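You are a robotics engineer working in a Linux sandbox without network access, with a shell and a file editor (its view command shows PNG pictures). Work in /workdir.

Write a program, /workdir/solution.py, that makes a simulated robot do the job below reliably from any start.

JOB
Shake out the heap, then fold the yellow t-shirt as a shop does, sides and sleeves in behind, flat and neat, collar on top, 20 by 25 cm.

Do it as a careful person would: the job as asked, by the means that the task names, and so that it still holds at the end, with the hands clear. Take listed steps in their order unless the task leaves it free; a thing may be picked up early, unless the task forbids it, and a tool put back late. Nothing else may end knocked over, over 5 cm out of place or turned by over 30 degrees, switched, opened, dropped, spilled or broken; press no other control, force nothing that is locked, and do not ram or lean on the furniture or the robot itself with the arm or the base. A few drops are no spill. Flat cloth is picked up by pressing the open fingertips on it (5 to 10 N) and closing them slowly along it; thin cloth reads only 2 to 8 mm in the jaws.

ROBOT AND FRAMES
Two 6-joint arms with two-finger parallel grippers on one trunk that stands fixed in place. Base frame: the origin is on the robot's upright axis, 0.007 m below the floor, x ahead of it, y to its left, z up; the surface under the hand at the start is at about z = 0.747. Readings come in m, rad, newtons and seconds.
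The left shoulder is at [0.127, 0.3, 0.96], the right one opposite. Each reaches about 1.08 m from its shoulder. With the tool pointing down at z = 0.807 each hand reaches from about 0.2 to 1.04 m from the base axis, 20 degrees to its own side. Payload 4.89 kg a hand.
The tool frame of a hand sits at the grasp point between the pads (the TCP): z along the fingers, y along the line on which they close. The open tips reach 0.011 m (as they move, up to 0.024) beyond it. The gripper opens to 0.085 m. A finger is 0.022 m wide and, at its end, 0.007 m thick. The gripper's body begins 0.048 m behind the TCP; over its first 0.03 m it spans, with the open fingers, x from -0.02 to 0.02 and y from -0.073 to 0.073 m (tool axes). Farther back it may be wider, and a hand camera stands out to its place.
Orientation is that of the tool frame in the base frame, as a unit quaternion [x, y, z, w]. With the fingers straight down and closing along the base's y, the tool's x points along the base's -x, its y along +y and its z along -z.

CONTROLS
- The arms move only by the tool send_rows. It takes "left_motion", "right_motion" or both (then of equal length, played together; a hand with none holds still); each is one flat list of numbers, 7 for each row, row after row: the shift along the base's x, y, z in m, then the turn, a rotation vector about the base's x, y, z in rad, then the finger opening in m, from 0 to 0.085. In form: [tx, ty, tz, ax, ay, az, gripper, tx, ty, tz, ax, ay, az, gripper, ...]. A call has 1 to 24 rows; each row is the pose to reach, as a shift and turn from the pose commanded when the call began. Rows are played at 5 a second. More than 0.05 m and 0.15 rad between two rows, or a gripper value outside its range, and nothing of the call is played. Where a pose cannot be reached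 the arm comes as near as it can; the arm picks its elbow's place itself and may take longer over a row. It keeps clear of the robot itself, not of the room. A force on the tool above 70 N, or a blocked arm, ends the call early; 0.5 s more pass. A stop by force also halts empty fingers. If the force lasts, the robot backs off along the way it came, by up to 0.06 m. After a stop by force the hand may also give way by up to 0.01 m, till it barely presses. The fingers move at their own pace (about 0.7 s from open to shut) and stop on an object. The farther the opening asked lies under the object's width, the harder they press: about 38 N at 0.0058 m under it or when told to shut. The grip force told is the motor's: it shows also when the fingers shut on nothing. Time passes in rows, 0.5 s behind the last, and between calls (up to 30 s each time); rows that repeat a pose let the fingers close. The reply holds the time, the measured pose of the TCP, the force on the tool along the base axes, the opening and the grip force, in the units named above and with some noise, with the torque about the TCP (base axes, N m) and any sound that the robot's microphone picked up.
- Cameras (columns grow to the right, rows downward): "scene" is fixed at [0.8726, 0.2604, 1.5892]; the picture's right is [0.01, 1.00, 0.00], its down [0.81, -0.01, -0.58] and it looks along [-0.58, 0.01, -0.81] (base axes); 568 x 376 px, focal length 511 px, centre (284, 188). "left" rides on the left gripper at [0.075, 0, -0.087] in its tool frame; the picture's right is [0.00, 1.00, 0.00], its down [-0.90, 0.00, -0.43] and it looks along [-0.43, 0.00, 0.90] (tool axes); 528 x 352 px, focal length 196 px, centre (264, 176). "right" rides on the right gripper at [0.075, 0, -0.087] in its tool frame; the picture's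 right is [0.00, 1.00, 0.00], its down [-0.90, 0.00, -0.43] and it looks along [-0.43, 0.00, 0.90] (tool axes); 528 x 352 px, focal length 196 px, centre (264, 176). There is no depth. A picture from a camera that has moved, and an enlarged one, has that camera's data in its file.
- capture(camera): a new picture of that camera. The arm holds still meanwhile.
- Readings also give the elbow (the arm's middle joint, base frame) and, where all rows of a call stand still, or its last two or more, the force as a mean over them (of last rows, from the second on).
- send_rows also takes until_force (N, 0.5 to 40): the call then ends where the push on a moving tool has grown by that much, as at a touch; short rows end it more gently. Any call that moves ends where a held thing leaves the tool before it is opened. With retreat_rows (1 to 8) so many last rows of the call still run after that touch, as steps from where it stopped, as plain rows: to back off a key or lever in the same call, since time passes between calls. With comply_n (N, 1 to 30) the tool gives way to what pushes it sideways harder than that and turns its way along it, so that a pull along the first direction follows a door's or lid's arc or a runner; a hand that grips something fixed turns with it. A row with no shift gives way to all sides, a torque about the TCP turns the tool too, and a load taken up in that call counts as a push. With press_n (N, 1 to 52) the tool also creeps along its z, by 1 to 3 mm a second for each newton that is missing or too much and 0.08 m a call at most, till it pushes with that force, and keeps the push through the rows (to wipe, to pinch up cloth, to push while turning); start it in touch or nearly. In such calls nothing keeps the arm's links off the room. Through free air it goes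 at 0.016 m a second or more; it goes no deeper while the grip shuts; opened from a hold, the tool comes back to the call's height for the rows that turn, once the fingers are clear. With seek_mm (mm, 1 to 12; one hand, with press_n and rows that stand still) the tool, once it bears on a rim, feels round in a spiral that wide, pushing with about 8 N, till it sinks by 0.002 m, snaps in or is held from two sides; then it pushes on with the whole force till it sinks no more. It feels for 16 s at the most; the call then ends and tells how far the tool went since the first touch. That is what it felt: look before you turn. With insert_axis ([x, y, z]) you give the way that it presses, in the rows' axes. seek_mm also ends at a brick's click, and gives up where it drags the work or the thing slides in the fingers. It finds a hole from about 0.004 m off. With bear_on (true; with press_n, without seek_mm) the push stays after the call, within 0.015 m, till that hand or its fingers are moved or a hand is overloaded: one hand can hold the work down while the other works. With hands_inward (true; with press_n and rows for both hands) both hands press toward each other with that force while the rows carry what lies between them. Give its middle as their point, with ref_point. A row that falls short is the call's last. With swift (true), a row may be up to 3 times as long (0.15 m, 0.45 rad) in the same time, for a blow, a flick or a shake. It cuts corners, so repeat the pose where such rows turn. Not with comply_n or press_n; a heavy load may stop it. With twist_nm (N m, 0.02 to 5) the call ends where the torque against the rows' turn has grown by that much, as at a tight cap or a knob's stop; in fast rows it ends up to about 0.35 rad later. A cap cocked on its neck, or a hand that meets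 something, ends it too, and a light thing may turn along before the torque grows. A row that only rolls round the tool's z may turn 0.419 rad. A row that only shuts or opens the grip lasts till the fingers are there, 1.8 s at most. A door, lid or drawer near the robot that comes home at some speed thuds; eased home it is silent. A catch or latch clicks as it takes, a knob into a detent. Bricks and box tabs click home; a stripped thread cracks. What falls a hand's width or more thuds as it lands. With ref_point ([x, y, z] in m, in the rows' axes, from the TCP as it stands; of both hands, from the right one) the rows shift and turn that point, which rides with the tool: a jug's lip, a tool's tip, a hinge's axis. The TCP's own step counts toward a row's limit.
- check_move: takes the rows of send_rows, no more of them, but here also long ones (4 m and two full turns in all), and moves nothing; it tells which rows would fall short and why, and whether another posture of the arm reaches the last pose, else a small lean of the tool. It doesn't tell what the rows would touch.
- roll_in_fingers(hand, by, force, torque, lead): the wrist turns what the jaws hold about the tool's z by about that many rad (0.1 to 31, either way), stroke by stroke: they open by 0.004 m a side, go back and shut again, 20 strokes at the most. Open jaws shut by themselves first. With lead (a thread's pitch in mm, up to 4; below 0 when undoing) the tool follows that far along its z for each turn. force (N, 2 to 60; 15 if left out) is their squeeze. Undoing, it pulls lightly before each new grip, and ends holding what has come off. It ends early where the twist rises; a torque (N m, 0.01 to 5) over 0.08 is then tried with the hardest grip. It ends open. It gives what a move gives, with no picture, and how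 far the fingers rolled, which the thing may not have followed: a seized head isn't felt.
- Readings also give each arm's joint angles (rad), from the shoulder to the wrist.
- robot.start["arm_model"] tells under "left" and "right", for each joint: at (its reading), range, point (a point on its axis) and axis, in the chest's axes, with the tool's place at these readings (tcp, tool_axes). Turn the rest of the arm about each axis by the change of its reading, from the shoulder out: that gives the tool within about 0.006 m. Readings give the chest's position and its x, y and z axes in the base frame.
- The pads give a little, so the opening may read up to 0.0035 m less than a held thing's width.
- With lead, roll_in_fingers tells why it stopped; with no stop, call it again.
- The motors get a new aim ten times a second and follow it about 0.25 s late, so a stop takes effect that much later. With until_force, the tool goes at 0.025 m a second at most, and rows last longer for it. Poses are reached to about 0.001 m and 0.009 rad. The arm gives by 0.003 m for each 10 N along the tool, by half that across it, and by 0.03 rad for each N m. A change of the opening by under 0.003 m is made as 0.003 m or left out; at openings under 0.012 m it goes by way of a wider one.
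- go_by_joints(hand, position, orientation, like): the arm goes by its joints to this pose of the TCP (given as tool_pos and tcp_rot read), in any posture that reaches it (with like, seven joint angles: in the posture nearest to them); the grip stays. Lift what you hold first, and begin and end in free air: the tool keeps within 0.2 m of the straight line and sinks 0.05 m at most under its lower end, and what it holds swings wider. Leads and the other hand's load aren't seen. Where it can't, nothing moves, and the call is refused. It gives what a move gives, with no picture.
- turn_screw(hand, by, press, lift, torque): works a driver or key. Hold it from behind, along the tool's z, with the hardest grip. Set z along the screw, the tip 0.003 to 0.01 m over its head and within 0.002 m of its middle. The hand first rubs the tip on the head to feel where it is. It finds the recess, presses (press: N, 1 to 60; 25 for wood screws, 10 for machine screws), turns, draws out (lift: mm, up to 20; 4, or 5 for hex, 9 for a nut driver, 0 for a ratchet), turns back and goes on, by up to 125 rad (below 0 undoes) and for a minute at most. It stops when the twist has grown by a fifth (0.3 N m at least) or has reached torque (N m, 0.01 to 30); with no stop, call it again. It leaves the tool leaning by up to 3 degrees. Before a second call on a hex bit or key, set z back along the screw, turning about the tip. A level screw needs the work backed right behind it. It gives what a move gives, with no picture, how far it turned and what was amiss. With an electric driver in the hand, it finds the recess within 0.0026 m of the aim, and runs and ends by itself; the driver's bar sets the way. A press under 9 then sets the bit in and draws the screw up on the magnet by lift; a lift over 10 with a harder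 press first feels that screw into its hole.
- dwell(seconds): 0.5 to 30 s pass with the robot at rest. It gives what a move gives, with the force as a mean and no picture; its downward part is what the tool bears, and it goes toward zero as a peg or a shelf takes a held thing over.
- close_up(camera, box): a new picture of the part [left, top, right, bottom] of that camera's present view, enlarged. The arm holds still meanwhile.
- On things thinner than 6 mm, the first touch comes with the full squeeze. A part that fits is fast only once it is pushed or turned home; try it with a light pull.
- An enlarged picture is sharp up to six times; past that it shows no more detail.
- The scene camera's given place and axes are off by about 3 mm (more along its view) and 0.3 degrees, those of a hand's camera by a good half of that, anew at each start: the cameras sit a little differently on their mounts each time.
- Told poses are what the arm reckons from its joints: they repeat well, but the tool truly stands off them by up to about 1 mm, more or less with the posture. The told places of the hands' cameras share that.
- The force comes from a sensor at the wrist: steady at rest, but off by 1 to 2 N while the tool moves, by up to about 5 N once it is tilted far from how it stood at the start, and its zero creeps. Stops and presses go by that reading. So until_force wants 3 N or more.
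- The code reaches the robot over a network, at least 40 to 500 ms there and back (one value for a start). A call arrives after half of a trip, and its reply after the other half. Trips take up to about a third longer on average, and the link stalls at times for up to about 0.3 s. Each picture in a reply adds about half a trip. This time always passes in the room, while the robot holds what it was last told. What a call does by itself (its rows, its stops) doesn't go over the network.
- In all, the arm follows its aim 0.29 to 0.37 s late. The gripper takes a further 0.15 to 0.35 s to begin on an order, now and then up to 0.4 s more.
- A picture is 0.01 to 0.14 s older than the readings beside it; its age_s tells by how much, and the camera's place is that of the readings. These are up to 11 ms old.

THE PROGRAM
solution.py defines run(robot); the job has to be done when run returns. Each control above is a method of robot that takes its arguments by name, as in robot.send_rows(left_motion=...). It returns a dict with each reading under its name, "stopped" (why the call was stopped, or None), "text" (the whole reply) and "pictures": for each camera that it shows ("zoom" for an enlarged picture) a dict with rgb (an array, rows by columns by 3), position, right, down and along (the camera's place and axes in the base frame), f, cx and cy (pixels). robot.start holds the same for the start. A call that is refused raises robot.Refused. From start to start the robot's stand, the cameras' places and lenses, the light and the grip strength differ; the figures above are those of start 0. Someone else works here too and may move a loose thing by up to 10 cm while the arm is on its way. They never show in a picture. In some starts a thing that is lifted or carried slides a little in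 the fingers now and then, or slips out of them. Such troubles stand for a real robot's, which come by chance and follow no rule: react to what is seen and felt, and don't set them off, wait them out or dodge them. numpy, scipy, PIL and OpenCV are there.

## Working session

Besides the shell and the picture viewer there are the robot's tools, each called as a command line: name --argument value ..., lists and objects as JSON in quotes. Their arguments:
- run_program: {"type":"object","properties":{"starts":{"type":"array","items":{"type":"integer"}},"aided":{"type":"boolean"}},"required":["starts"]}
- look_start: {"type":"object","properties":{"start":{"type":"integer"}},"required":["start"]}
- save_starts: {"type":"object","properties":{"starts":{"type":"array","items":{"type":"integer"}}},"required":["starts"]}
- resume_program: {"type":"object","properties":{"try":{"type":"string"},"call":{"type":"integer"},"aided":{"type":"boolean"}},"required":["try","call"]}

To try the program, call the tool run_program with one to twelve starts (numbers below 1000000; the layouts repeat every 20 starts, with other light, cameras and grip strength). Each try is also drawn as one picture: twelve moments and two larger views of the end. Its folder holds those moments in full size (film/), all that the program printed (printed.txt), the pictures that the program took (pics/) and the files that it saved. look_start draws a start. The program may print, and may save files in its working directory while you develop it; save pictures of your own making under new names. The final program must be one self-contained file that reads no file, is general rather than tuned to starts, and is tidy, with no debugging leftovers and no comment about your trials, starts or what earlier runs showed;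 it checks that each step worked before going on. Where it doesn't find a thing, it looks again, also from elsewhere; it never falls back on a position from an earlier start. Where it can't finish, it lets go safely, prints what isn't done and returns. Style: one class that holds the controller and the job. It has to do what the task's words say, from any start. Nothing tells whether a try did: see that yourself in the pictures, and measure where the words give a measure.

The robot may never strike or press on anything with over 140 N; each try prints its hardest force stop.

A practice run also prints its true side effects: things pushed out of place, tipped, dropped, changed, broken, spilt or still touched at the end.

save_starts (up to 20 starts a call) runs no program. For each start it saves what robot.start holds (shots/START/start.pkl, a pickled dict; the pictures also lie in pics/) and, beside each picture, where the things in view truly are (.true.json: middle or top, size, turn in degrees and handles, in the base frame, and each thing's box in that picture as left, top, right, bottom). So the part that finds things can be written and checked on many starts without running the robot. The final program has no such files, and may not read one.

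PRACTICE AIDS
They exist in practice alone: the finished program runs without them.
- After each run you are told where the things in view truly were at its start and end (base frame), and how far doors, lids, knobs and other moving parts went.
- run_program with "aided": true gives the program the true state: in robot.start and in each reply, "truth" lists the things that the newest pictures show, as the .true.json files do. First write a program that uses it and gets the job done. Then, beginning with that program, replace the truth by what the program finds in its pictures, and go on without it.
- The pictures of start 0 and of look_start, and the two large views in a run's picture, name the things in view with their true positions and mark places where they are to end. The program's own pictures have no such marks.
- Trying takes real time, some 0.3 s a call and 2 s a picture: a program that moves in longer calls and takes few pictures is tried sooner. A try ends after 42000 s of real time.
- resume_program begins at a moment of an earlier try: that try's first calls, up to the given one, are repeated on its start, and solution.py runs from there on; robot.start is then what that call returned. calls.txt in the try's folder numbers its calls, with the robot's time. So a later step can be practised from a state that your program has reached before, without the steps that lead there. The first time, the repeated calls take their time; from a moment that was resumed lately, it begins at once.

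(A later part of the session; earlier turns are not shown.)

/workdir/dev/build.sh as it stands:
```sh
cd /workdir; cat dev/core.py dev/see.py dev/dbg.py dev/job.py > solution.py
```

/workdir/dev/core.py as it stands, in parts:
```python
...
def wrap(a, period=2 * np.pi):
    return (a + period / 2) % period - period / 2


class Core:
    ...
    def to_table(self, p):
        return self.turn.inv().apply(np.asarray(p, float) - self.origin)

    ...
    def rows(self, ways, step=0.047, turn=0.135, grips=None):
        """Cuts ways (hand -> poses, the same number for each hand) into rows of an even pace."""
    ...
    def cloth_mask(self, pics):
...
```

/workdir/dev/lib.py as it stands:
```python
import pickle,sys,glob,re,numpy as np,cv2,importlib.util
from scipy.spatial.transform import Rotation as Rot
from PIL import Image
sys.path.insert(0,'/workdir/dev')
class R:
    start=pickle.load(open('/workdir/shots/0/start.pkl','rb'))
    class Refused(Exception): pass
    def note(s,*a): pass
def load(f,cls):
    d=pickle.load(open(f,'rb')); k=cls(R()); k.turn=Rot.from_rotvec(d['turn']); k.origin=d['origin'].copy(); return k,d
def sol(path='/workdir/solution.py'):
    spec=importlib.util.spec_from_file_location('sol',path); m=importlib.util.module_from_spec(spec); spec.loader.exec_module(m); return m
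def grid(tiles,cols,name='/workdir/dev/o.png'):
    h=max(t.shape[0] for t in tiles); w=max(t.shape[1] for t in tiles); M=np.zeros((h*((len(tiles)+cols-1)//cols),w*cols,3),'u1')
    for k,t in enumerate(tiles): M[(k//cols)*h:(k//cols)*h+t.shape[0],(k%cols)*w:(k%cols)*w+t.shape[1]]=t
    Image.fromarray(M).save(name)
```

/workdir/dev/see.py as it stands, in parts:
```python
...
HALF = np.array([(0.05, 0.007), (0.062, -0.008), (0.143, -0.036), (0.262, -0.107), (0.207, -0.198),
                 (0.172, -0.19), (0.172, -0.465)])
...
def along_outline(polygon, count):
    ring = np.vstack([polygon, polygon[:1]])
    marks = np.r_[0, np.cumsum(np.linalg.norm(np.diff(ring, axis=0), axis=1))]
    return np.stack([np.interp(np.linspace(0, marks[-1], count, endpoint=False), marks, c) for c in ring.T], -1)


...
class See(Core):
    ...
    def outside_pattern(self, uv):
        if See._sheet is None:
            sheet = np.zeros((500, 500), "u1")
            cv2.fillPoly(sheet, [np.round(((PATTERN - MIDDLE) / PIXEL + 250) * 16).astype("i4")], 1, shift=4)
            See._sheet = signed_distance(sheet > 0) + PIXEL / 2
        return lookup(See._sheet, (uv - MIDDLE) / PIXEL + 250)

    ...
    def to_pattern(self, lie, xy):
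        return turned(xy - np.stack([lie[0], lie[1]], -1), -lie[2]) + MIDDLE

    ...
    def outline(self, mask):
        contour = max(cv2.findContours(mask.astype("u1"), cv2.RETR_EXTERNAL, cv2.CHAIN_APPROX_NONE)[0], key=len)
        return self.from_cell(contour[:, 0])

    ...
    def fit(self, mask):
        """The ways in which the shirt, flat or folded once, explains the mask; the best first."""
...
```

View /workdir/dev/o2.png

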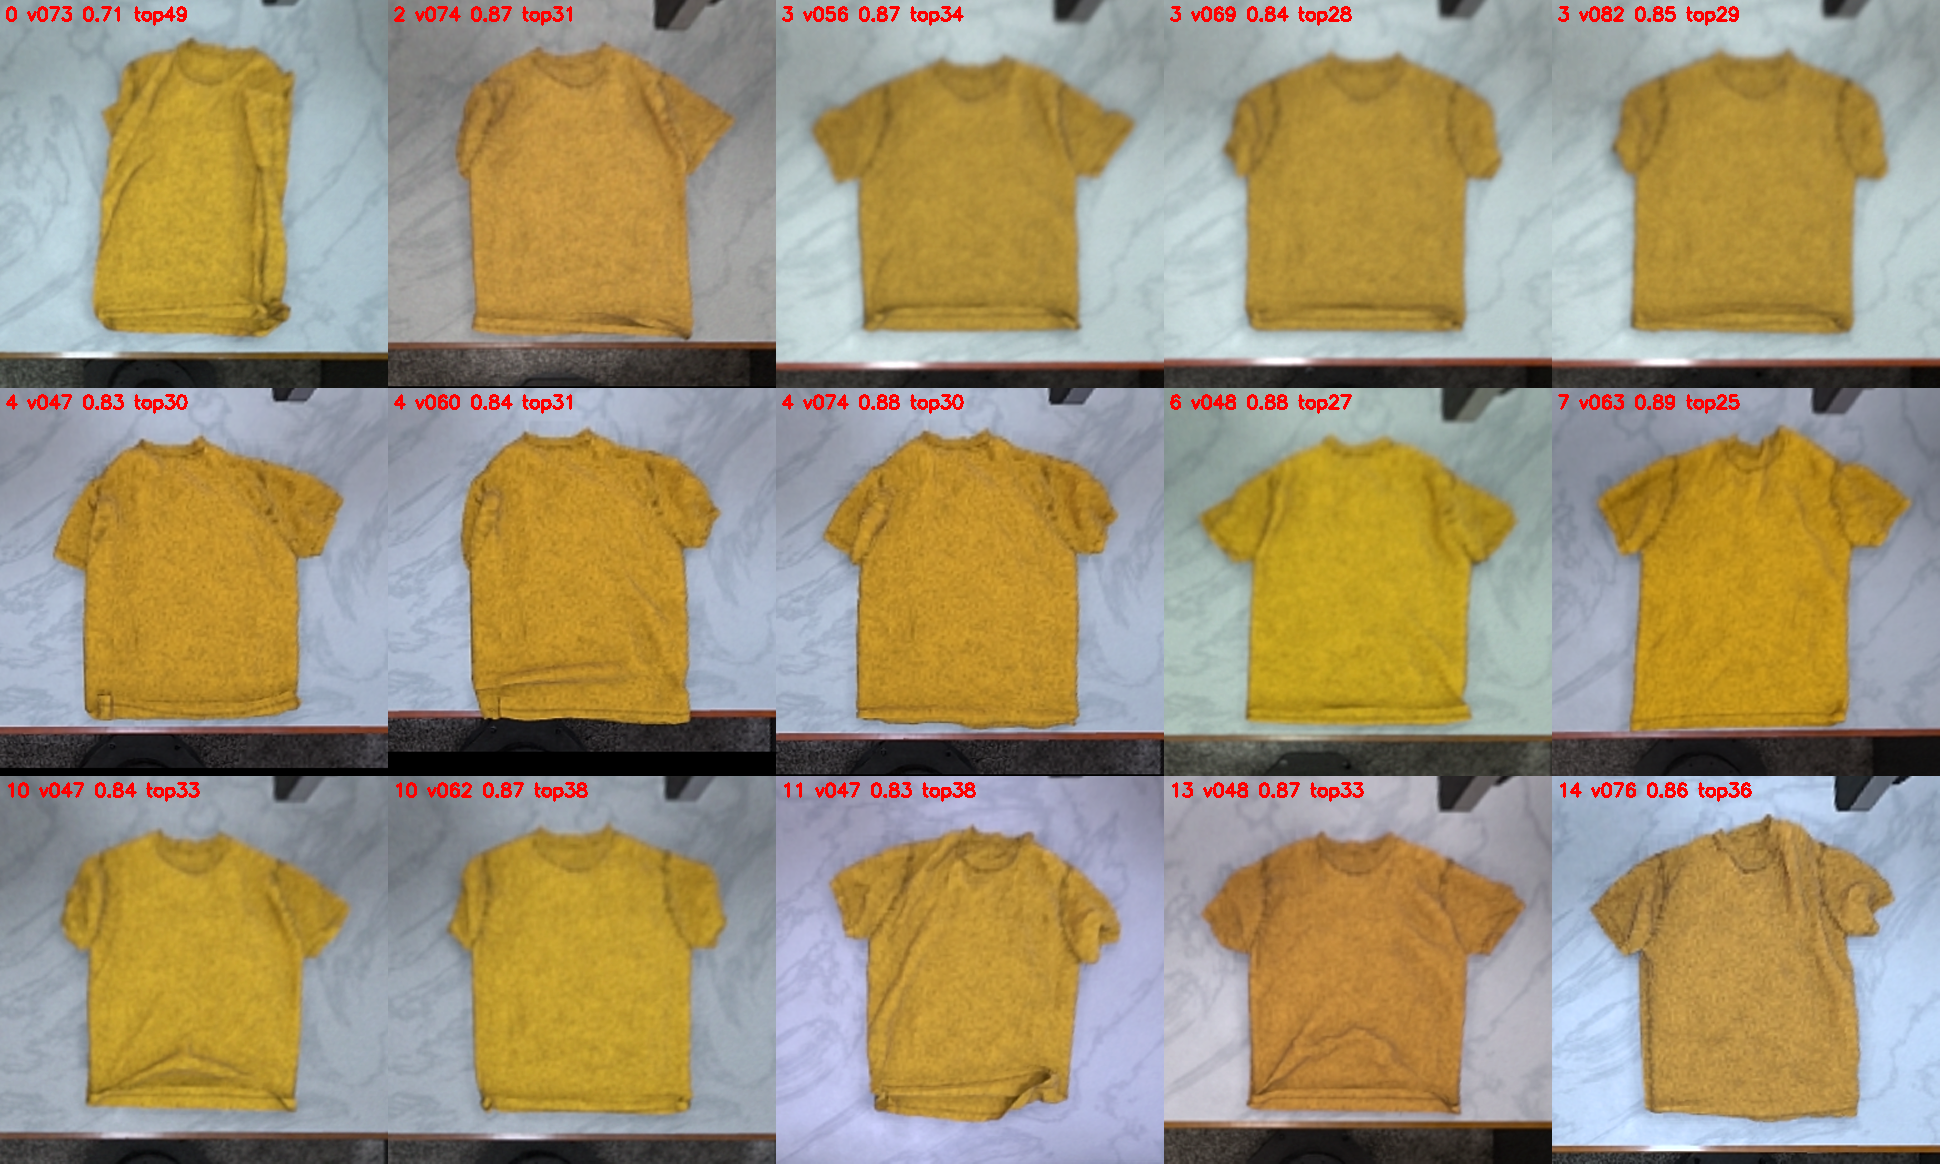

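View /workdir/dev/o.png

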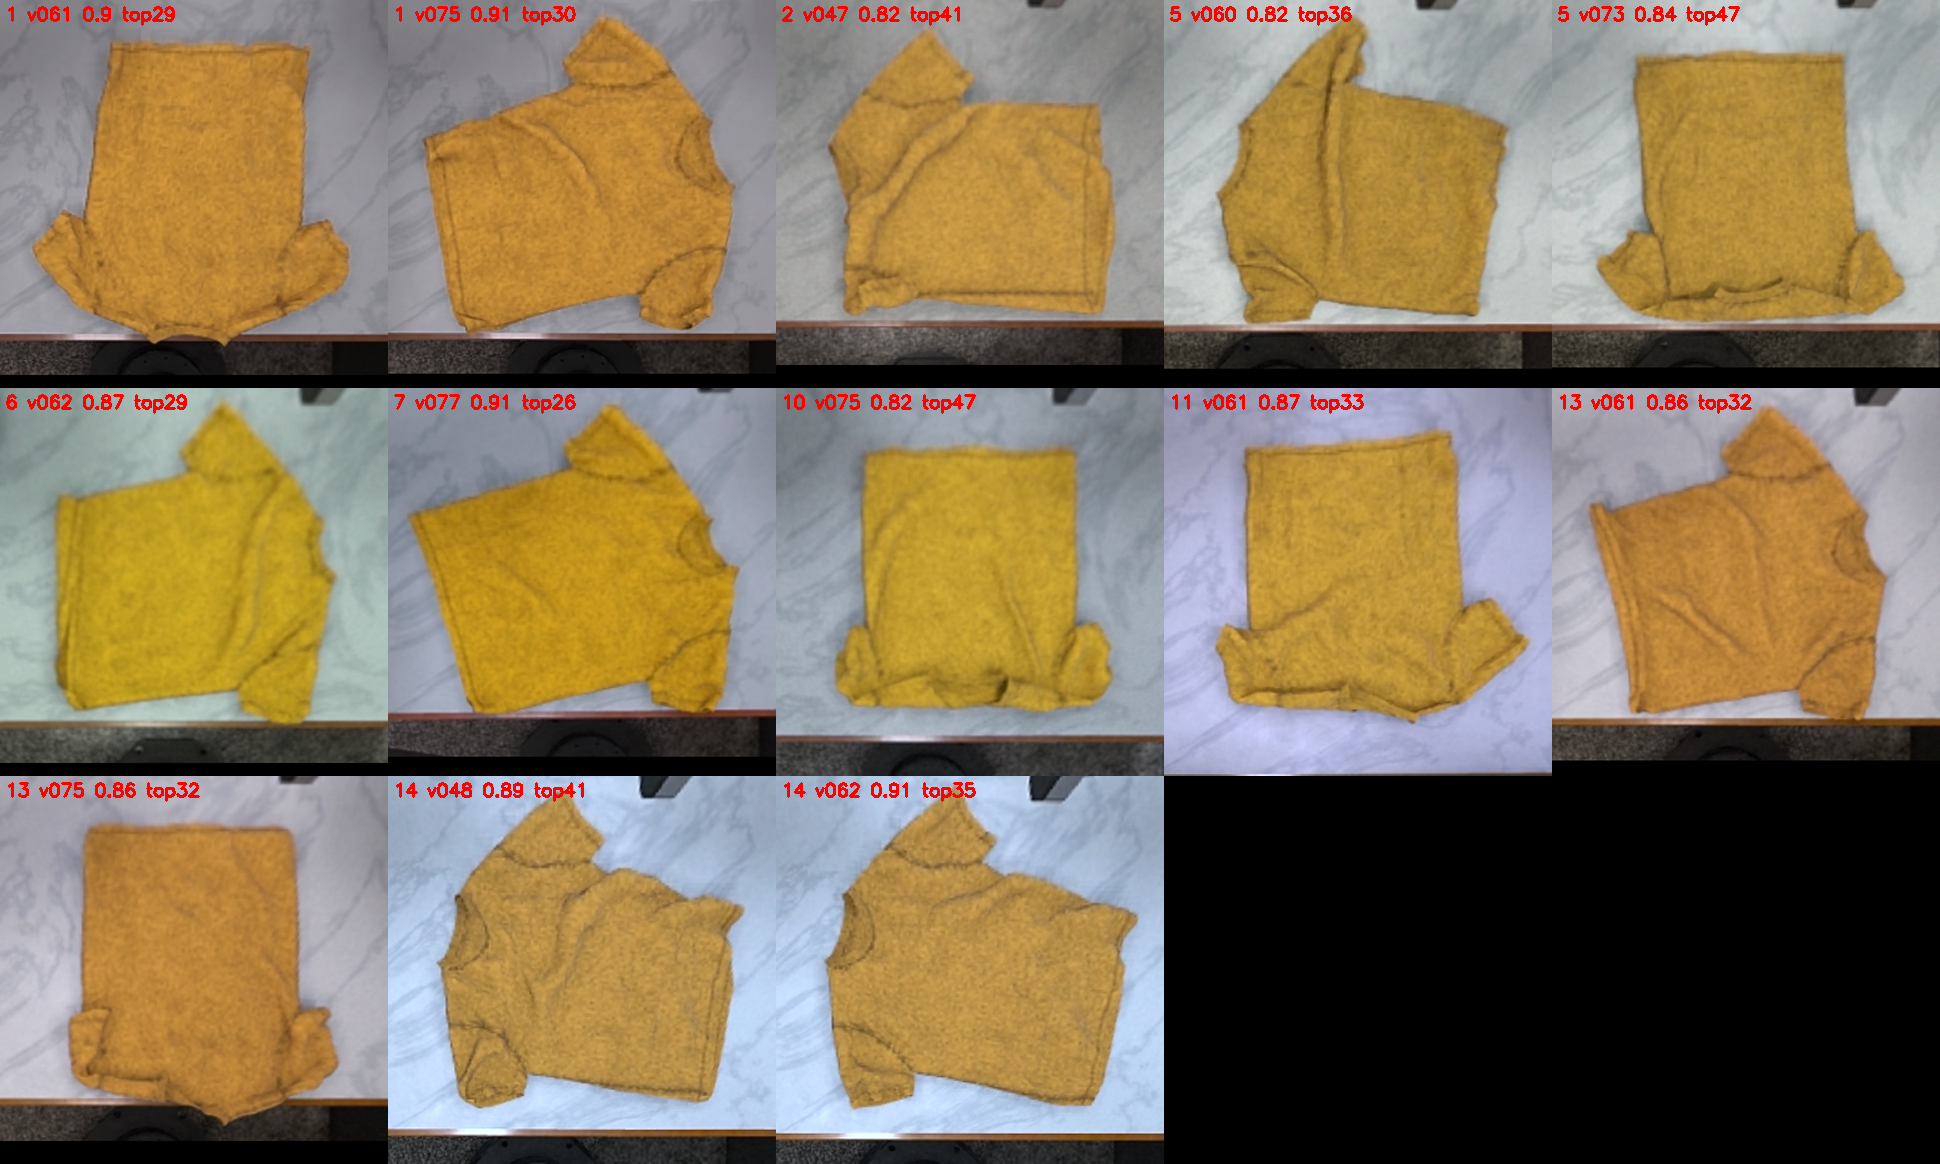

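```bash
cd /workdir; grep -v truth runs/008_start4/log.txt | cut -c1-235 | sed -n 1,75p; grep -h -B6 -A3 FAILED runs/008_start3/log.txt | grep -v truth | cut -c1-200; grep -h "^drift" runs/008_start*/log.txt | head -40
```

```text
variant square True insist False at_tip True 0.03
#1 real 1 cpu 0.0 sim 1.7 send_rows {'left_motion': 4, 'right_motion': 4, 'swift': True} | l [0.3595, 0.1698, 1.3602] F[0.4, -0.2, -0.2] o0.0851 g0.1 | r [0.3586, -0.17, 1.3596] F[-0.4, 0.3, 0.3] o0.0851 g0.2
#2 real 2 cpu 0.0 sim None capture {'camera': 'left'}
      ! taken
#3 real 3 cpu 0.0 sim None capture {'camera': 'right'}
      ! taken
#4 real 7 cpu 0.4 sim 6.1 send_rows {'right_motion': 15} | r [0.4387, -0.4953, 0.8157] F[0.1, -0.1, 0.2] o0.0348 g0.1
#5 real 10 cpu 0.0 sim 9.4 send_rows {'right_motion': 2, 'until_force': 4.0} | r [0.4389, -0.4951, 0.7586] F[0.7, 0.3, 1.2] o0.0348 g0.0
      ! stopped in row 2 (right hand): the force on the tool changed by as much as was asked; the commanded pose now lies on the row's line, as far along as the tool got
table [0.31, -0.135, 0.736] [0.0, 0.0, -0.196] 0.672 mid 0.05 near 0.04
#6 real 13 cpu 0.2 sim 12.5 send_rows {'left_motion': 6, 'right_motion': 6, 'swift': True} | l [0.5054, 0.0304, 1.2953] F[-0.1, -0.1, 0.0] o0.0851 g0.1 | r [0.446, -0.2639, 1.2951] F[-0.3, -0.2, -0.3] o0.0851 g0.1
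#7 real 14 cpu 0.0 sim None capture {'camera': 'left'}
      ! taken
#8 real 15 cpu 0.0 sim None capture {'camera': 'right'}
      ! taken
LOOK area 0.029 cost 0.052 flat 0.084 False open 0.17
TRY corners
plan room 0.03 tilt 0.0 {'left': [0.176, -0.028, 0.023, 1.107, 0.0, 0.0], 'right': [0.344, -0.143, 0.023, 0.934, 0.0, 0.0]}
#9 real 18 cpu 0.4 sim 15.9 send_rows {'left_motion': 5, 'right_motion': 5, 'swift': True} | l [0.4779, -0.1972, 0.8961] F[0.7, -0.4, -0.1] o0.0403 g0.0 | r [0.6189, -0.343, 0.8958] F[-0.2, 0.3, 0.2] o0.04 g0.0
#10 real 19 cpu 0.0 sim None capture {'camera': 'left'}
      ! taken
#11 real 20 cpu 0.1 sim None capture {'camera': 'right'}
      ! taken
drift {'left': ([-0.002, 0.008], 0.014), 'right': ([0.004, 0.004], 0.015)}
#12 real 64 cpu 0.1 sim 17.7 send_rows {'left_motion': 3, 'right_motion': 3} | l [0.4755, -0.1889, 0.7668] F[-0.1, 0.1, 1.2] o0.0403 g0.2 | r [0.6231, -0.339, 0.7666] F[-0.3, 0.0, 0.9] o0.04 g0.1
#13 real 257 cpu 0.0 sim 20.9 send_rows {'left_motion': 7, 'right_motion': 7, 'press_n': 7.0} | l [0.4929, -0.2017, 0.7643] F[0.3, 0.3, 8.4] o0.0048 g17.2 | r [0.6102, -0.3244, 0.7644] F[0.0, 0.5, 7.6] o0.0041 g63.9
pinched {'left': (0.0287, 0.0048), 'right': (0.0288, 0.0041)}
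#14 real 427 cpu 0.0 sim 23.8 send_rows {'left_motion': 10, 'right_motion': 10, 'swift': True} | l [0.8825, -0.1198, 1.261] F[0.4, -1.2, -0.6] o0.0041 g13.8 | r [0.8535, -0.268, 1.2633] F[0.1, -0.4, -0.8] o0.0037 g63.4
raised {'left': 0.0041, 'right': 0.0037} toward True
#15 real 591 cpu 0.0 sim 27.6 send_rows {'left_motion': 5, 'right_motion': 5, 'until_force': 3.5} | l [0.8946, -0.0561, 1.2604] F[-0.7, -3.8, 0.4] o0.0044 g15.1 | r [0.8399, -0.3345, 1.2625] F[0.6, 2.1, -1.1] o0.0037 g63.7
      ! stopped in row 2 (right hand): the force on the tool changed by as much as was asked; the commanded pose now lies on the row's line, as far along as the tool got
span 0.264 [-0.7, -3.8, 0.4] [0.6, 2.1, -1.1]
#16 real 726 cpu 0.0 sim 30.5 send_rows {'left_motion': 10, 'right_motion': 10, 'swift': True} | l [0.8947, -0.0658, 1.2662] F[0.2, -2.3, 0.5] o0.0041 g14.1 | r [0.8436, -0.3243, 1.2663] F[0.3, 0.1, -0.7] o0.0037 g64.0
#17 real 730 cpu 0.0 sim None capture {'camera': 'scene'}
      ! taken
#18 real 911 cpu 0.0 sim 35.0 send_rows {'left_motion': 15, 'right_motion': 15, 'swift': True} | l [0.3646, 0.0402, 0.8358] F[0.5, -0.7, 0.2] o0.0352 g0.0 | r [0.3126, -0.2197, 0.8356] F[-0.1, -0.7, -0.2] o0.0348 g0.1
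#19 real 923 cpu 0.0 sim 36.8 send_rows {'left_motion': 5, 'right_motion': 5, 'swift': True} | l [0.5054, 0.0298, 1.296] F[0.2, 0.3, -0.2] o0.0851 g0.1 | r [0.4474, -0.2645, 1.2947] F[-0.1, 0.0, 0.0] o0.0847 g0.1
#20 real 924 cpu 0.0 sim None capture {'camera': 'left'}
      ! taken
#21 real 924 cpu 0.0 sim None capture {'camera': 'right'}
      ! taken
LOOK area 0.11 cost 0.008 flat 0.03 False open 0.6
TRY corners
plan room 0.05 tilt 0.0 {'left': [0.379, 0.097, 0.023, -1.034, 0.0, 0.0], 'right': [0.043, 0.192, 0.023, 0.141, 0.0, 0.0]}
#22 real 928 cpu 1.1 sim 40.3 send_rows {'left_motion': 6, 'right_motion': 6, 'swift': True} | l [0.7001, -0.1136, 0.8948] F[0.2, -0.5, 0.2] o0.0403 g0.0 | r [0.389, 0.0457, 0.8965] F[0.0, -0.1, 0.4] o0.04 g0.2
#23 real 929 cpu 0.0 sim None capture {'camera': 'left'}
      ! taken
#24 real 929 cpu 0.1 sim None capture {'camera': 'right'}
      ! taken
drift {'left': ([0.004, 0.004], 0.01), 'right': ([0.004, 0.0], 0.051)}
#25 real 939 cpu 0.1 sim 42.0 send_rows {'left_motion': 3, 'right_motion': 3} | l [0.7047, -0.1114, 0.7671] F[0.6, -0.2, -0.3] o0.0403 g0.1 | r [0.3927, 0.0448, 0.7671] F[-0.2, -0.1, 0.1] o0.04 g0.0
#26 real 1036 cpu 0.0 sim 45.5 send_rows {'left_motion': 7, 'right_motion': 7, 'press_n': 7.0} | l [0.6865, -0.1185, 0.7619] F[1.6, -0.1, 7.5] o0.0033 g24.7 | r [0.392, 0.0253, 0.762] F[-0.4, 1.9, 9.7] o0.0041 g13.2
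pinched {'left': (0.0263, 0.0033), 'right': (0.0264, 0.0041)}
#27 real 1133 cpu 0.0 sim 49.3 send_rows {'left_motion': 11, 'right_motion': 11, 'swift': True} | l [0.897, -0.0436, 1.2612] F[-0.1, -1.1, -0.5] o0.0033 g24.1 | r [0.8384, -0.3473, 1.2621] F[0.4, -0.6, -0.8] o0.0041 g13.3
raised {'left': 0.0033, 'right': 0.0041} toward True
#28 real 1222 cpu 0.0 sim 53.1 send_rows {'left_motion': 4, 'right_motion': 4, 'until_force': 3.5} | l [0.9099, 0.0218, 1.2606] F[-0.3, -2.9, 0.4] o0.0033 g24.8 | r [0.8244, -0.4127, 1.2614] F[0.6, 1.7, -0.9] o0.0044 g13.7
      ! stopped in row 3 (right hand): the force on the tool changed by as much as was asked; the commanded pose now lies on the row's line, as far along as the tool got
span 0.423 [-0.3, -2.9, 0.4] [0.6, 1.7, -0.9]
#29 real 1304 cpu 0.0 sim 56.0 send_rows {'left_motion': 10, 'right_motion': 10, 'swift': True} | l [0.9105, 0.0126, 1.2651] F[-0.7, -1.7, 0.2] o0.0033 g24.8 | r [0.828, -0.4029, 1.2655] F[0.2, 0.5, -1.0] o0.0041 g13.7
#30 real 1308 cpu 0.0 sim None capture {'camera': 'scene'}
      ! taken
#31 real 1420 cpu 0.0 sim 61.3 send_rows {'left_motion': 15, 'right_motion': 15, 'swift': True} | l [0.381, 0.118, 0.8358] F[0.1, -1.0, 0.3] o0.0352 g0.0 | r [0.2989, -0.2976, 0.8355] F[0.3, -0.2, 0.1] o0.0352 g0.1
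#32 real 1423 cpu 0.0 sim 63.7 send_rows {'left_motion': 8, 'right_motion': 8, 'swift': True} | l [0.5048, 0.0301, 1.2957] F[0.2, -0.2, -0.3] o0.0851 g0.1 | r [0.4465, -0.2641, 1.2961] F[-0.1, -0.1, 0.1] o0.0851 g0.0
#33 real 1423 cpu 0.0 sim None capture {'camera': 'left'}
      ! taken
#34 real 1424 cpu 0.0 sim None capture {'camera': 'right'}
      ! taken
LOOK area 0.13 cost 0.003 flat 0.02 False open 0.71
TRY hem
plan room 0.076 tilt 0.0 {'left': [0.039, 0.246, 0.023, 1.428, 0.0, 0.0], 'right': [0.315, 0.177, 0.023, -0.137, 0.0, 0.0]}
#35 real 1429 cpu 1.3 sim 68.1 send_rows {'left_motion': 6, 'right_motion': 6, 'swift': True} | l [0.3961, 0.0986, 0.896] F[0.4, -0.1, 0.4] o0.0403 g0.1 | r [0.6522, -0.0229, 0.8954] F[-0.1, -0.2, 0.0] o0.04 g0.1
#36 real 1430 cpu 0.0 sim None capture {'camera': 'left'}
      ! taken
#37 real 1430 cpu 0.0 sim None capture {'camera': 'right'}
      ! taken
#11 real 20 cpu 0.1 sim None capture {'camera': 'left'}
      ! taken
drift {'right': ([0.0, -0.002], 0.021), 'left': ([0.002, 0.004], 0.029)}
#12 real 50 cpu 0.1 sim 16.8 send_rows {'right_motion': 3, 'left_motion': 3} | l [0.6425, 0.1145, 0.7714] F[0.3, -0.9, 0.1] o0.04 g0.5 | r [0.623, -0.0896, 0.7742] F[-0.7, -0.6, 8.4] o0.04 g0.4
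#13 real 224 cpu 0.0 sim 19.9 send_rows {'right_motion': 7, 'left_motion': 7, 'press_n': 7.0} | l [0.6352, 0.0958, 0.7683] F[-0.5, -0.4, 8.7] o0.0056 g33.5 | r [0.6298, -0.0708, 0.7745] F[0.6, -0.6, 7
pinched {'right': (0.0333, 0.0), 'left': (0.0271, 0.0056)}
FAILED
#14 real 370 cpu 0.0 sim 22.4 send_rows {'left_motion': 1, 'right_motion': 1} | l [0.6351, 0.0957, 0.7692] F[-0.2, 0.0, -0.1] o0.0504 g0.1 | r [0.6302, -0.0714, 0.7751] F[-0.3, -1.2, 0.9] o0.0504 g0.1
#15 real 446 cpu 0.0 sim 24.6 send_rows {'left_motion': 6, 'right_motion': 6, 'swift': True} | l [0.551, 0.1877, 1.2964] F[-0.6, -0.3, 0.1] o0.0852 g0.2 | r [0.5125, -0.1108, 1.2989] F[0.0, 0.2, 0.1] 
#16 real 451 cpu 0.0 sim None capture {'camera': 'left'}
drift {'left': ([-0.006, 0.002], 0.055), 'right': ([0.0, 0.0], 0.016)}
drift {'left': ([0.0, 0.002], 0.005), 'right': ([0.002, 0.0], 0.063)}
drift {'right': ([0.002, 0.004], 0.009), 'left': ([0.0, 0.002], 0.066)}
drift {'left': ([-0.002, 0.002], 0.008), 'right': ([0.002, 0.004], 0.083)}
drift {'left': ([0.002, 0.0], 0.003), 'right': ([-0.002, 0.0], 0.009)}
drift {'left': ([0.002, 0.002], 0.021), 'right': ([0.006, 0.002], 0.018)}
drift {'left': ([0.0, 0.006], 0.004), 'right': ([0.0, 0.0], 0.033)}
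drift {'right': ([0.0, 0.004], 0.005), 'left': ([0.004, 0.006], 0.04)}
drift {'right': ([0.0, 0.0], 0.017), 'left': ([0.0, 0.0], 0.015)}
drift {'left': ([0.002, 0.002], 0.008), 'right': ([0.002, 0.0], 0.011)}
drift {'right': ([0.002, 0.004], 0.019), 'left': ([0.004, 0.004], 0.014)}
drift {'right': ([0.004, 0.004], 0.012), 'left': ([0.0, 0.006], 0.033)}
drift {'left': ([0.004, 0.002], 0.003), 'right': ([0.006, 0.002], 0.006)}
drift {'right': ([0.0, 0.0], 0.036), 'left': ([0.0, 0.002], 0.029)}
drift {'right': ([0.004, 0.0], 0.011), 'left': ([0.004, 0.002], 0.014)}
drift {'left': ([-0.002, 0.006], 0.02), 'right': ([0.0, 0.0], 0.02)}
drift {'right': ([0.0, 0.0], 0.008), 'left': ([0.002, -0.004], 0.023)}
drift {'left': ([0.004, 0.002], 0.007), 'right': ([-0.004, -0.002], 0.007)}
drift {'right': ([0.0, 0.006], 0.014), 'left': ([-0.006, 0.004], 0.004)}
drift {'right': ([0.002, -0.004], 0.015), 'left': ([-0.002, 0.002], 0.012)}
drift {'right': ([0.006, 0.002], 0.021), 'left': ([-0.008, 0.008], 0.087)}
drift {'left': ([0.0, 0.002], 0.005), 'right': ([0.006, 0.0], 0.006)}
drift {'left': ([0.0, -0.002], 0.08), 'right': ([0.0, 0.0], 0.011)}
drift {'right': ([0.0, 0.0], 0.023), 'left': ([-0.002, 0.0], 0.022)}
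drift {'left': ([-0.002, 0.004], 0.017), 'right': ([0.006, 0.002], 0.023)}
drift {'right': ([0.004, 0.004], 0.009), 'left': ([0.008, 0.004], 0.08)}
drift {'right': ([0.004, 0.002], 0.006), 'left': ([0.002, 0.002], 0.009)}
drift {'right': ([-0.002, 0.0], 0.068), 'left': ([-0.002, 0.002], 0.061)}
drift {'right': ([0.0, 0.0], 0.006), 'left': ([-0.002, 0.002], 0.075)}
drift {'left': ([-0.002, 0.004], 0.013), 'right': ([0.006, 0.008], 0.039)}
drift {'right': ([0.006, 0.002], 0.007), 'left': ([0.0, 0.004], 0.045)}
drift {'right': ([0.004, 0.0], 0.005), 'left': ([0.002, 0.002], 0.006)}
drift {'right': ([0.008, 0.002], 0.01), 'left': ([0.002, 0.004], 0.035)}
drift {'left': ([0.002, 0.004], 0.009), 'right': ([0.004, 0.002], 0.007)}
drift {'right': ([0.0, -0.002], 0.021), 'left': ([0.002, 0.004], 0.029)}
drift {'right': ([0.0, 0.004], 0.045), 'left': ([-0.004, 0.006], 0.018)}
drift {'right': ([0.006, -0.002], 0.017), 'left': ([0.0, 0.004], 0.028)}
drift {'left': ([0.004, 0.002], 0.01), 'right': ([0.006, 0.0], 0.009)}
drift {'right': ([0.0, -0.004], 0.038), 'left': ([0.0, 0.004], 0.025)}
drift {'right': ([0.0, -0.004], 0.045), 'left': ([0.0, 0.004], 0.029)}
```

```bash
cd /workdir; cat > dev/seq.py <<'E'
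import sys,glob,re,numpy as np
from PIL import Image
# seq.py runglob fileglob scale : one row for each start
sc=float(sys.argv[3]); rows=[]
for run in sorted(sum([glob.glob('/workdir/runs/'+r) for r in sys.argv[1].split(',')],[]),key=lambda f:int(re.search(r'start(\d+)',f).group(1))):
    row=[]
    for f in sorted(sum([glob.glob(run+'/'+p) for p in sys.argv[2].split(',')],[])):
        i=Image.open(f).convert('RGB')
        if i.size==(680,430):
            t=i.crop((0,406,330,428)); i=i.crop((170,85,560,420)); i.paste(t,(0,0))
        row.append(i.resize((int(i.width*sc),int(i.height*sc)),Image.LANCZOS))
    if row: rows.append(row)
w=max(i.width for r in rows for i in r); h=max(i.height for r in rows for i in r)
M=Image.new('RGB',(w*max(map(len,rows)),h*len(rows)))
for y,r in enumerate(rows):
    for x,i in enumerate(r): M.paste(i,(x*w,y*h))
M.save('/workdir/dev/o.png'); print(M.size)
E
python3 dev/seq.py '008_start0,008_start1,008_start2,008_start5,008_start7' 'v*.png' 0.8
```

```text
(1872, 1340)
```

View /workdir/dev/o.png

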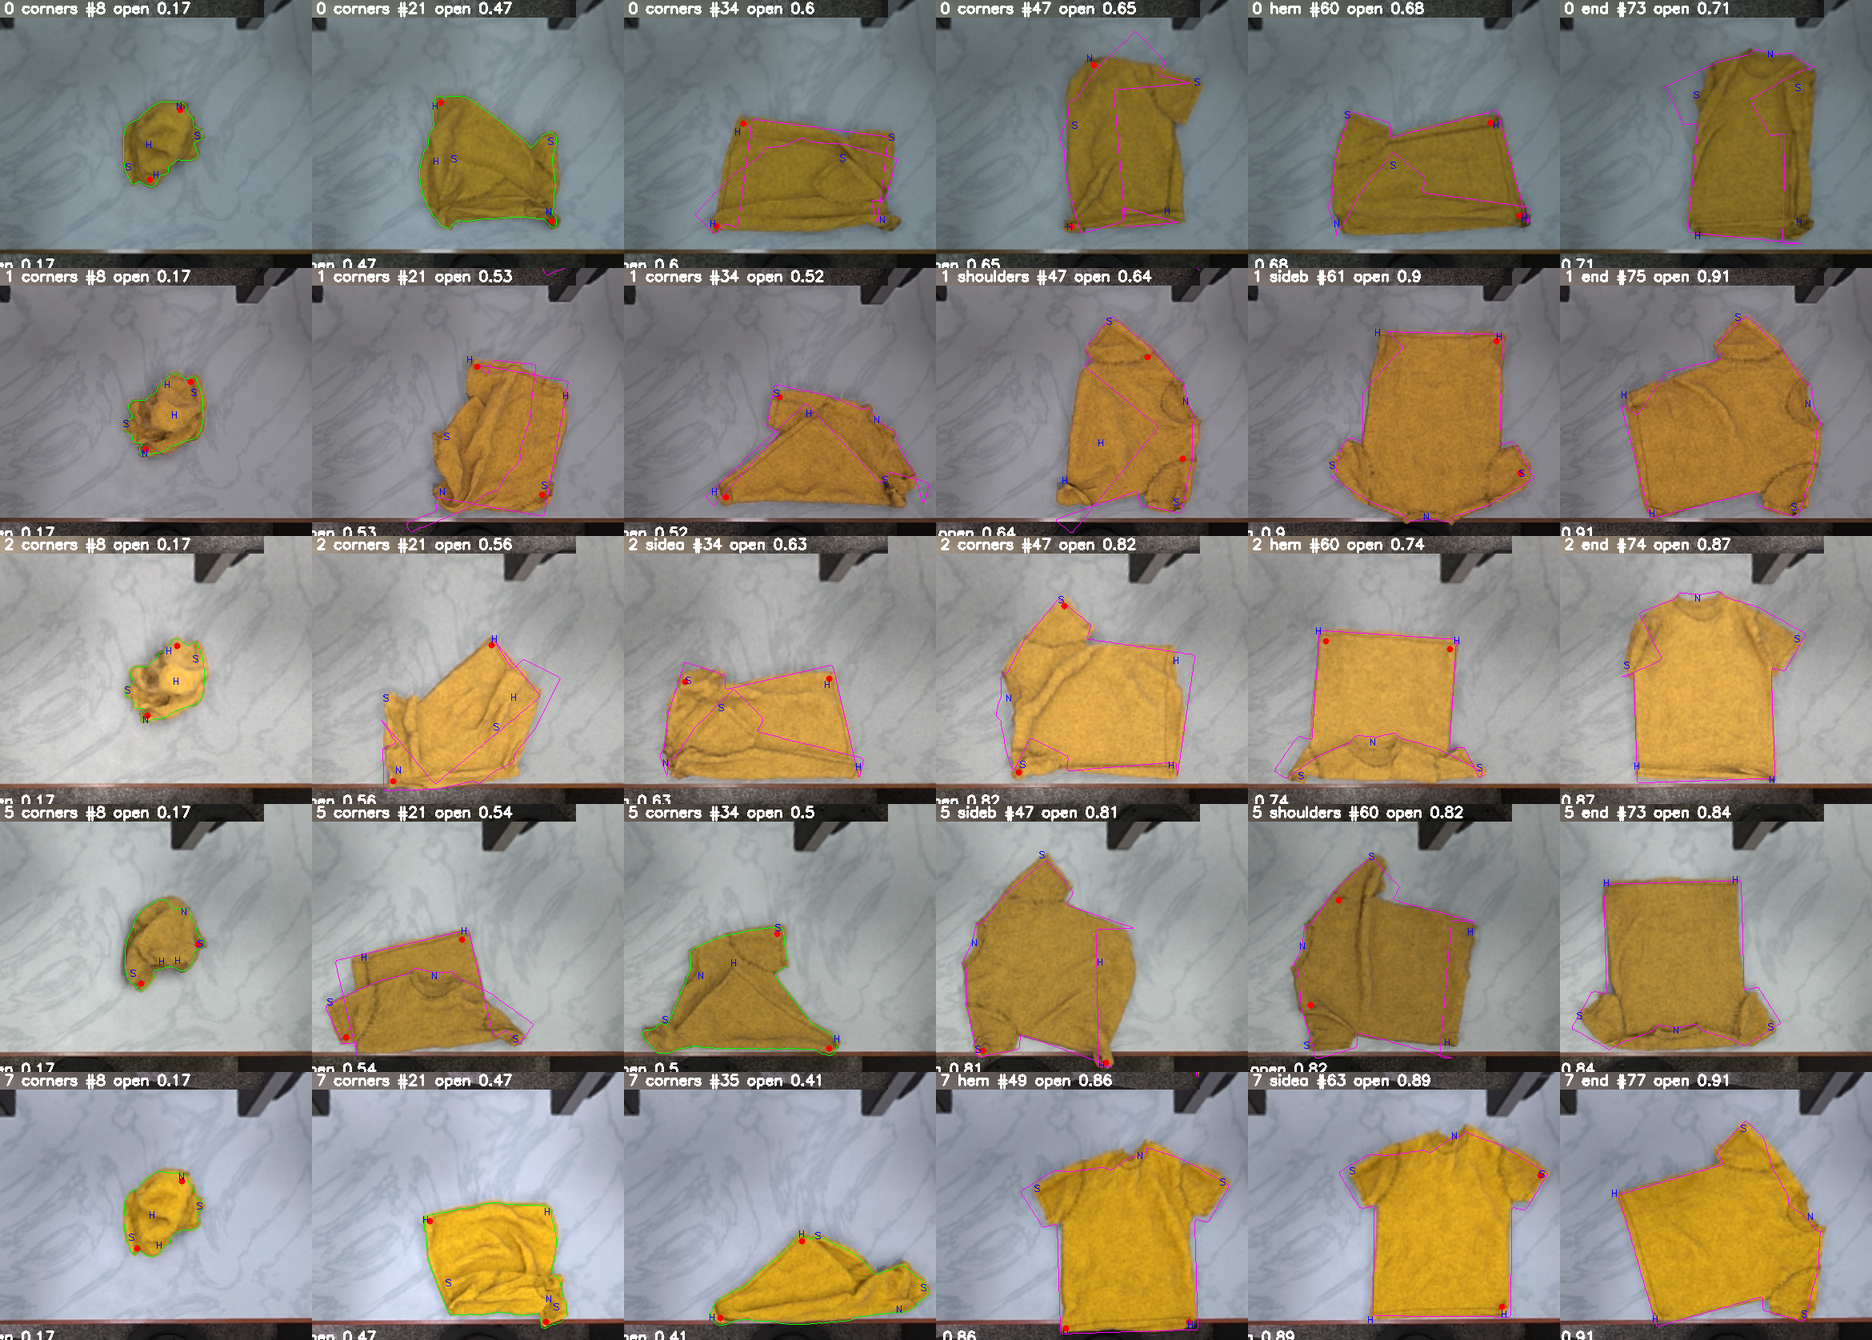

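```bash
cd /workdir; cat >> dev/see.py <<'E'

    def fit_body(self, mask, lie):
        """Fits the flat pattern without its sleeves; gives the lie and how far sides, hem and shoulders are off at worst."""
        edge = along_outline(self.outline(mask), 240)

        def parts(pose):
            uv = self.to_pattern(pose, edge)
            u, v = np.abs(uv[:, 0]), uv[:, 1]
            sides, hem, top = (v < -0.23) & (v > -0.41), (v < -0.3) & (u < 0.145), (v > -0.15) & (u < 0.13)
            return [(u - HALF[-1, 0]) * sides, (HALF[-1, 1] - v) * hem, self.outside_pattern(uv) * top]

        step = least_squares(lambda d: np.concatenate([w * p for w, p in zip((1, 0.3, 1), parts(lie[:3] + d - 1))]),
                             np.ones(3), loss="soft_l1", f_scale=0.004, diff_step=1e-3, max_nfev=25).x
        lie = np.r_[lie[:3] + step - 1, lie[3:]]
        return lie, np.array([np.sort(np.abs(p))[-3] for p in parts(lie)])
E
sh dev/build.sh; cat > dev/t_body.py <<'E'
import sys,time; sys.path.insert(0,'/workdir/dev')
from lib import *
m=sol(); tiles=[]
for run in sorted(glob.glob('/workdir/runs/'+sys.argv[1]),key=lambda f:int(re.search(r'start(\d+)',f).group(1))):
    fs=sorted(glob.glob(run+'/v*.pkl'))
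    for a,f in zip(fs,fs[1:]):
        k,d=load(f,m.Job)
        if d['truth']['lies_open']<0.7: continue
        mask=k.cloth_mask(d['pics']); c,flat=next(x for x in k.fit(mask) if x[1][4]>5); lie,off=k.fit_body(mask,flat)
        uv=k.to_pattern(lie,k.outline(mask)); s=(uv[:,1]<-0.23)&(uv[:,1]>-0.41); h=(uv[:,1]<-0.3)&(abs(uv[:,0])<0.14)
        T=k.to_pattern(lie,np.array([k.to_table(p)[:2] for p in d['truth']['own_corners']+[d['truth']['neck']]]))
        print(run.split('start')[1],f.split('/')[-1][:4],a.split('_')[-1][:-4],d['truth']['lies_open'],round(c*1000,1),(off*1000).round(),'w',round(2*abs(uv[s,0]).mean(),3),'hem',uv[h,1].mean().round(3),'ang',round(np.degrees(m.wrap(lie[2]+np.pi/2))),(T*1000).round().astype(int).tolist())
E
python3 dev/t_body.py '008_start*'
```

```text
0 v073 hem 0.71 21.9 [ 46. 152.   9.] w 0.291 hem -0.428 ang -2 [[-140, -461], [112, -418], [98, -82], [-155, -111], [25, 0]]
1 v061 shoulders 0.9 4.8 [23. 48. 11.] w 0.326 hem -0.467 ang 178 [[144, -461], [-160, -462], [-230, -121], [245, -125], [6, -6]]
1 v075 sideb 0.91 5.1 [17. 14. 14.] w 0.326 hem -0.462 ang -76 [[-147, -452], [157, -457], [229, -109], [-264, -128], [-13, -11]]
2 v047 sidea 0.82 12.2 [22. 52. 30.] w 0.324 hem -0.441 ang 83 [[-129, -435], [132, -415], [246, -113], [-174, -68], [-14, -13]]
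2 v060 corners 0.74 20.2 [19. 55. 51.] w 0.333 hem -0.413 ang 176 [[173, -407], [-173, -408], [-254, -96], [188, -43], [17, -140]]
2 v074 hem 0.87 7.1 [ 3. 14. 15.] w 0.341 hem -0.455 ang 2 [[-173, -421], [164, -465], [239, -115], [-190, -167], [-9, -6]]
3 v056 hem 0.87 9.0 [ 5. 38. 15.] w 0.339 hem -0.43 ang 1 [[-144, -396], [152, -414], [255, -99], [-242, -99], [9, -6]]
3 v069 hem 0.84 10.1 [ 3. 33. 12.] w 0.342 hem -0.435 ang -2 [[-155, -410], [145, -414], [161, -124], [-178, -136], [1, -3]]
3 v082 hem 0.85 8.5 [ 3. 26. 12.] w 0.343 hem -0.441 ang -2 [[-166, -419], [144, -421], [156, -127], [-176, -133], [1, -3]]
4 v034 corners 0.71 19.5 [ 58. 147. 103.] w 0.296 hem -0.44 ang -102 [[-134, -454], [172, -449], [-15, -167], [-232, -104], [30, -5]]
4 v047 hem 0.83 10.6 [ 8. 30. 11.] w 0.336 hem -0.438 ang 2 [[154, -398], [-146, -396], [-207, -166], [233, -92], [-22, -4]]
4 v060 hem 0.84 8.4 [ 8. 17. 10.] w 0.337 hem -0.456 ang 2 [[165, -460], [-155, -446], [-174, -183], [181, -124], [-25, -3]]
4 v074 hem 0.88 5.1 [ 3. 14. 15.] w 0.345 hem -0.457 ang 0 [[168, -458], [-172, -445], [-221, -150], [203, -116], [-19, -1]]
5 v047 corners 0.81 15.5 [80. 90. 20.] w 0.305 hem -0.411 ang 71 [[66, -325], [-177, -413], [-242, -110], [270, -100], [7, -13]]
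5 v060 sideb 0.82 13.7 [20. 41. 23.] w 0.328 hem -0.434 ang 75 [[145, -412], [-138, -425], [-233, -90], [265, -126], [5, -15]]
5 v073 shoulders 0.84 11.7 [12. 36. 21.] w 0.327 hem -0.435 ang -177 [[-162, -431], [160, -440], [245, -113], [-232, -58], [6, -64]]
6 v034 corners 0.71 22.7 [21. 55. 69.] w 0.329 hem -0.416 ang -180 [[-151, -412], [163, -413], [247, -100], [-248, -71], [-13, -160]]
6 v048 hem 0.88 5.6 [ 3. 16.  9.] w 0.342 hem -0.45 ang 0 [[170, -419], [-179, -428], [-245, -116], [233, -128], [-5, -5]]
6 v062 sidea 0.87 7.5 [ 7. 48. 12.] w 0.338 hem -0.438 ang -80 [[164, -422], [-153, -365], [-264, -118], [236, -92], [-12, -9]]
7 v049 corners 0.86 7.0 [22. 16. 16.] w 0.328 hem -0.456 ang -2 [[-154, -464], [158, -431], [226, -72], [-237, -104], [17, -13]]
7 v063 hem 0.89 5.9 [12. 17. 14.] w 0.334 hem -0.458 ang -4 [[-173, -475], [159, -442], [232, -85], [-240, -108], [7, -4]]
7 v077 sidea 0.91 4.7 [ 4. 19. 13.] w 0.346 hem -0.451 ang -76 [[-172, -466], [156, -443], [236, -78], [-249, -111], [3, -5]]
10 v034 corners 0.7 24.7 [12. 51. 66.] w 0.328 hem -0.422 ang 174 [[162, -409], [-158, -417], [-239, -114], [183, -88], [35, -144]]
10 v047 hem 0.84 10.3 [13. 36. 15.] w 0.334 hem -0.435 ang -4 [[-150, -427], [152, -413], [229, -94], [-202, -112], [-27, -7]]
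10 v062 hem 0.87 6.9 [ 4. 17. 14.] w 0.341 hem -0.45 ang 1 [[-159, -430], [149, -439], [178, -107], [-165, -137], [-11, -4]]
10 v075 shoulders 0.82 11.9 [ 6. 42. 25.] w 0.339 hem -0.428 ang -180 [[162, -424], [-154, -422], [-210, -87], [210, -96], [6, -70]]
11 v047 hem 0.83 9.9 [22. 41. 13.] w 0.324 hem -0.453 ang -4 [[-141, -452], [140, -379], [207, -155], [-229, -99], [24, -7]]
11 v061 shoulders 0.87 6.5 [ 7. 24. 21.] w 0.337 hem -0.446 ang -178 [[168, -433], [-152, -451], [-253, -104], [187, -86], [-25, -35]]
13 v034 corners 0.71 23.2 [19. 55. 67.] w 0.327 hem -0.415 ang 175 [[161, -410], [-163, -402], [-244, -111], [232, -81], [20, -169]]
13 v048 hem 0.87 7.7 [ 9. 30. 19.] w 0.336 hem -0.44 ang -2 [[-152, -430], [157, -422], [242, -97], [-244, -136], [-16, -11]]
13 v061 sidea 0.86 9.4 [10. 40. 19.] w 0.336 hem -0.428 ang -77 [[-169, -411], [159, -419], [231, -86], [-264, -123], [-17, -12]]
13 v075 shoulders 0.86 7.1 [ 6. 12. 19.] w 0.338 hem -0.459 ang -178 [[153, -453], [-142, -435], [-203, -88], [198, -150], [7, -18]]
14 v048 sidea 0.89 6.3 [19. 38. 11.] w 0.328 hem -0.455 ang 75 [[-143, -459], [120, -419], [256, -107], [-244, -92], [4, -3]]
14 v062 sideb 0.91 5.2 [19. 20. 14.] w 0.329 hem -0.461 ang 76 [[-152, -452], [116, -436], [264, -118], [-244, -89], [14, -3]]
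14 v076 hem 0.86 5.7 [ 6. 18. 14.] w 0.338 hem -0.458 ang 2 [[-152, -442], [138, -450], [211, -118], [-238, -118], [-24, -9]]
```

```bash
cd /workdir; python3 - <<'E'
import sys; sys.path.insert(0,'/workdir/dev')
from lib import *
tiles=[]
for f in sorted(glob.glob('runs/008_start*/z*neck.pkl')):
    d=pickle.load(open(f,'rb')); c=np.array(d['truth']['own_corners'])[:,:2]; a,b=c[2]-c[0],c[3]-c[1]; up=a[0]*b[1]-a[1]*b[0]>0
    t=cv2.resize(d['pic']['rgb'],None,fx=.7,fy=.7,interpolation=cv2.INTER_AREA); cv2.putText(t,f.split('start')[1][:8]+(' UP' if up else ' down'),(5,20),0,.6,(255,0,0),2); tiles.append(t)
grid(tiles,5)
E
```

```text
(no output)
```

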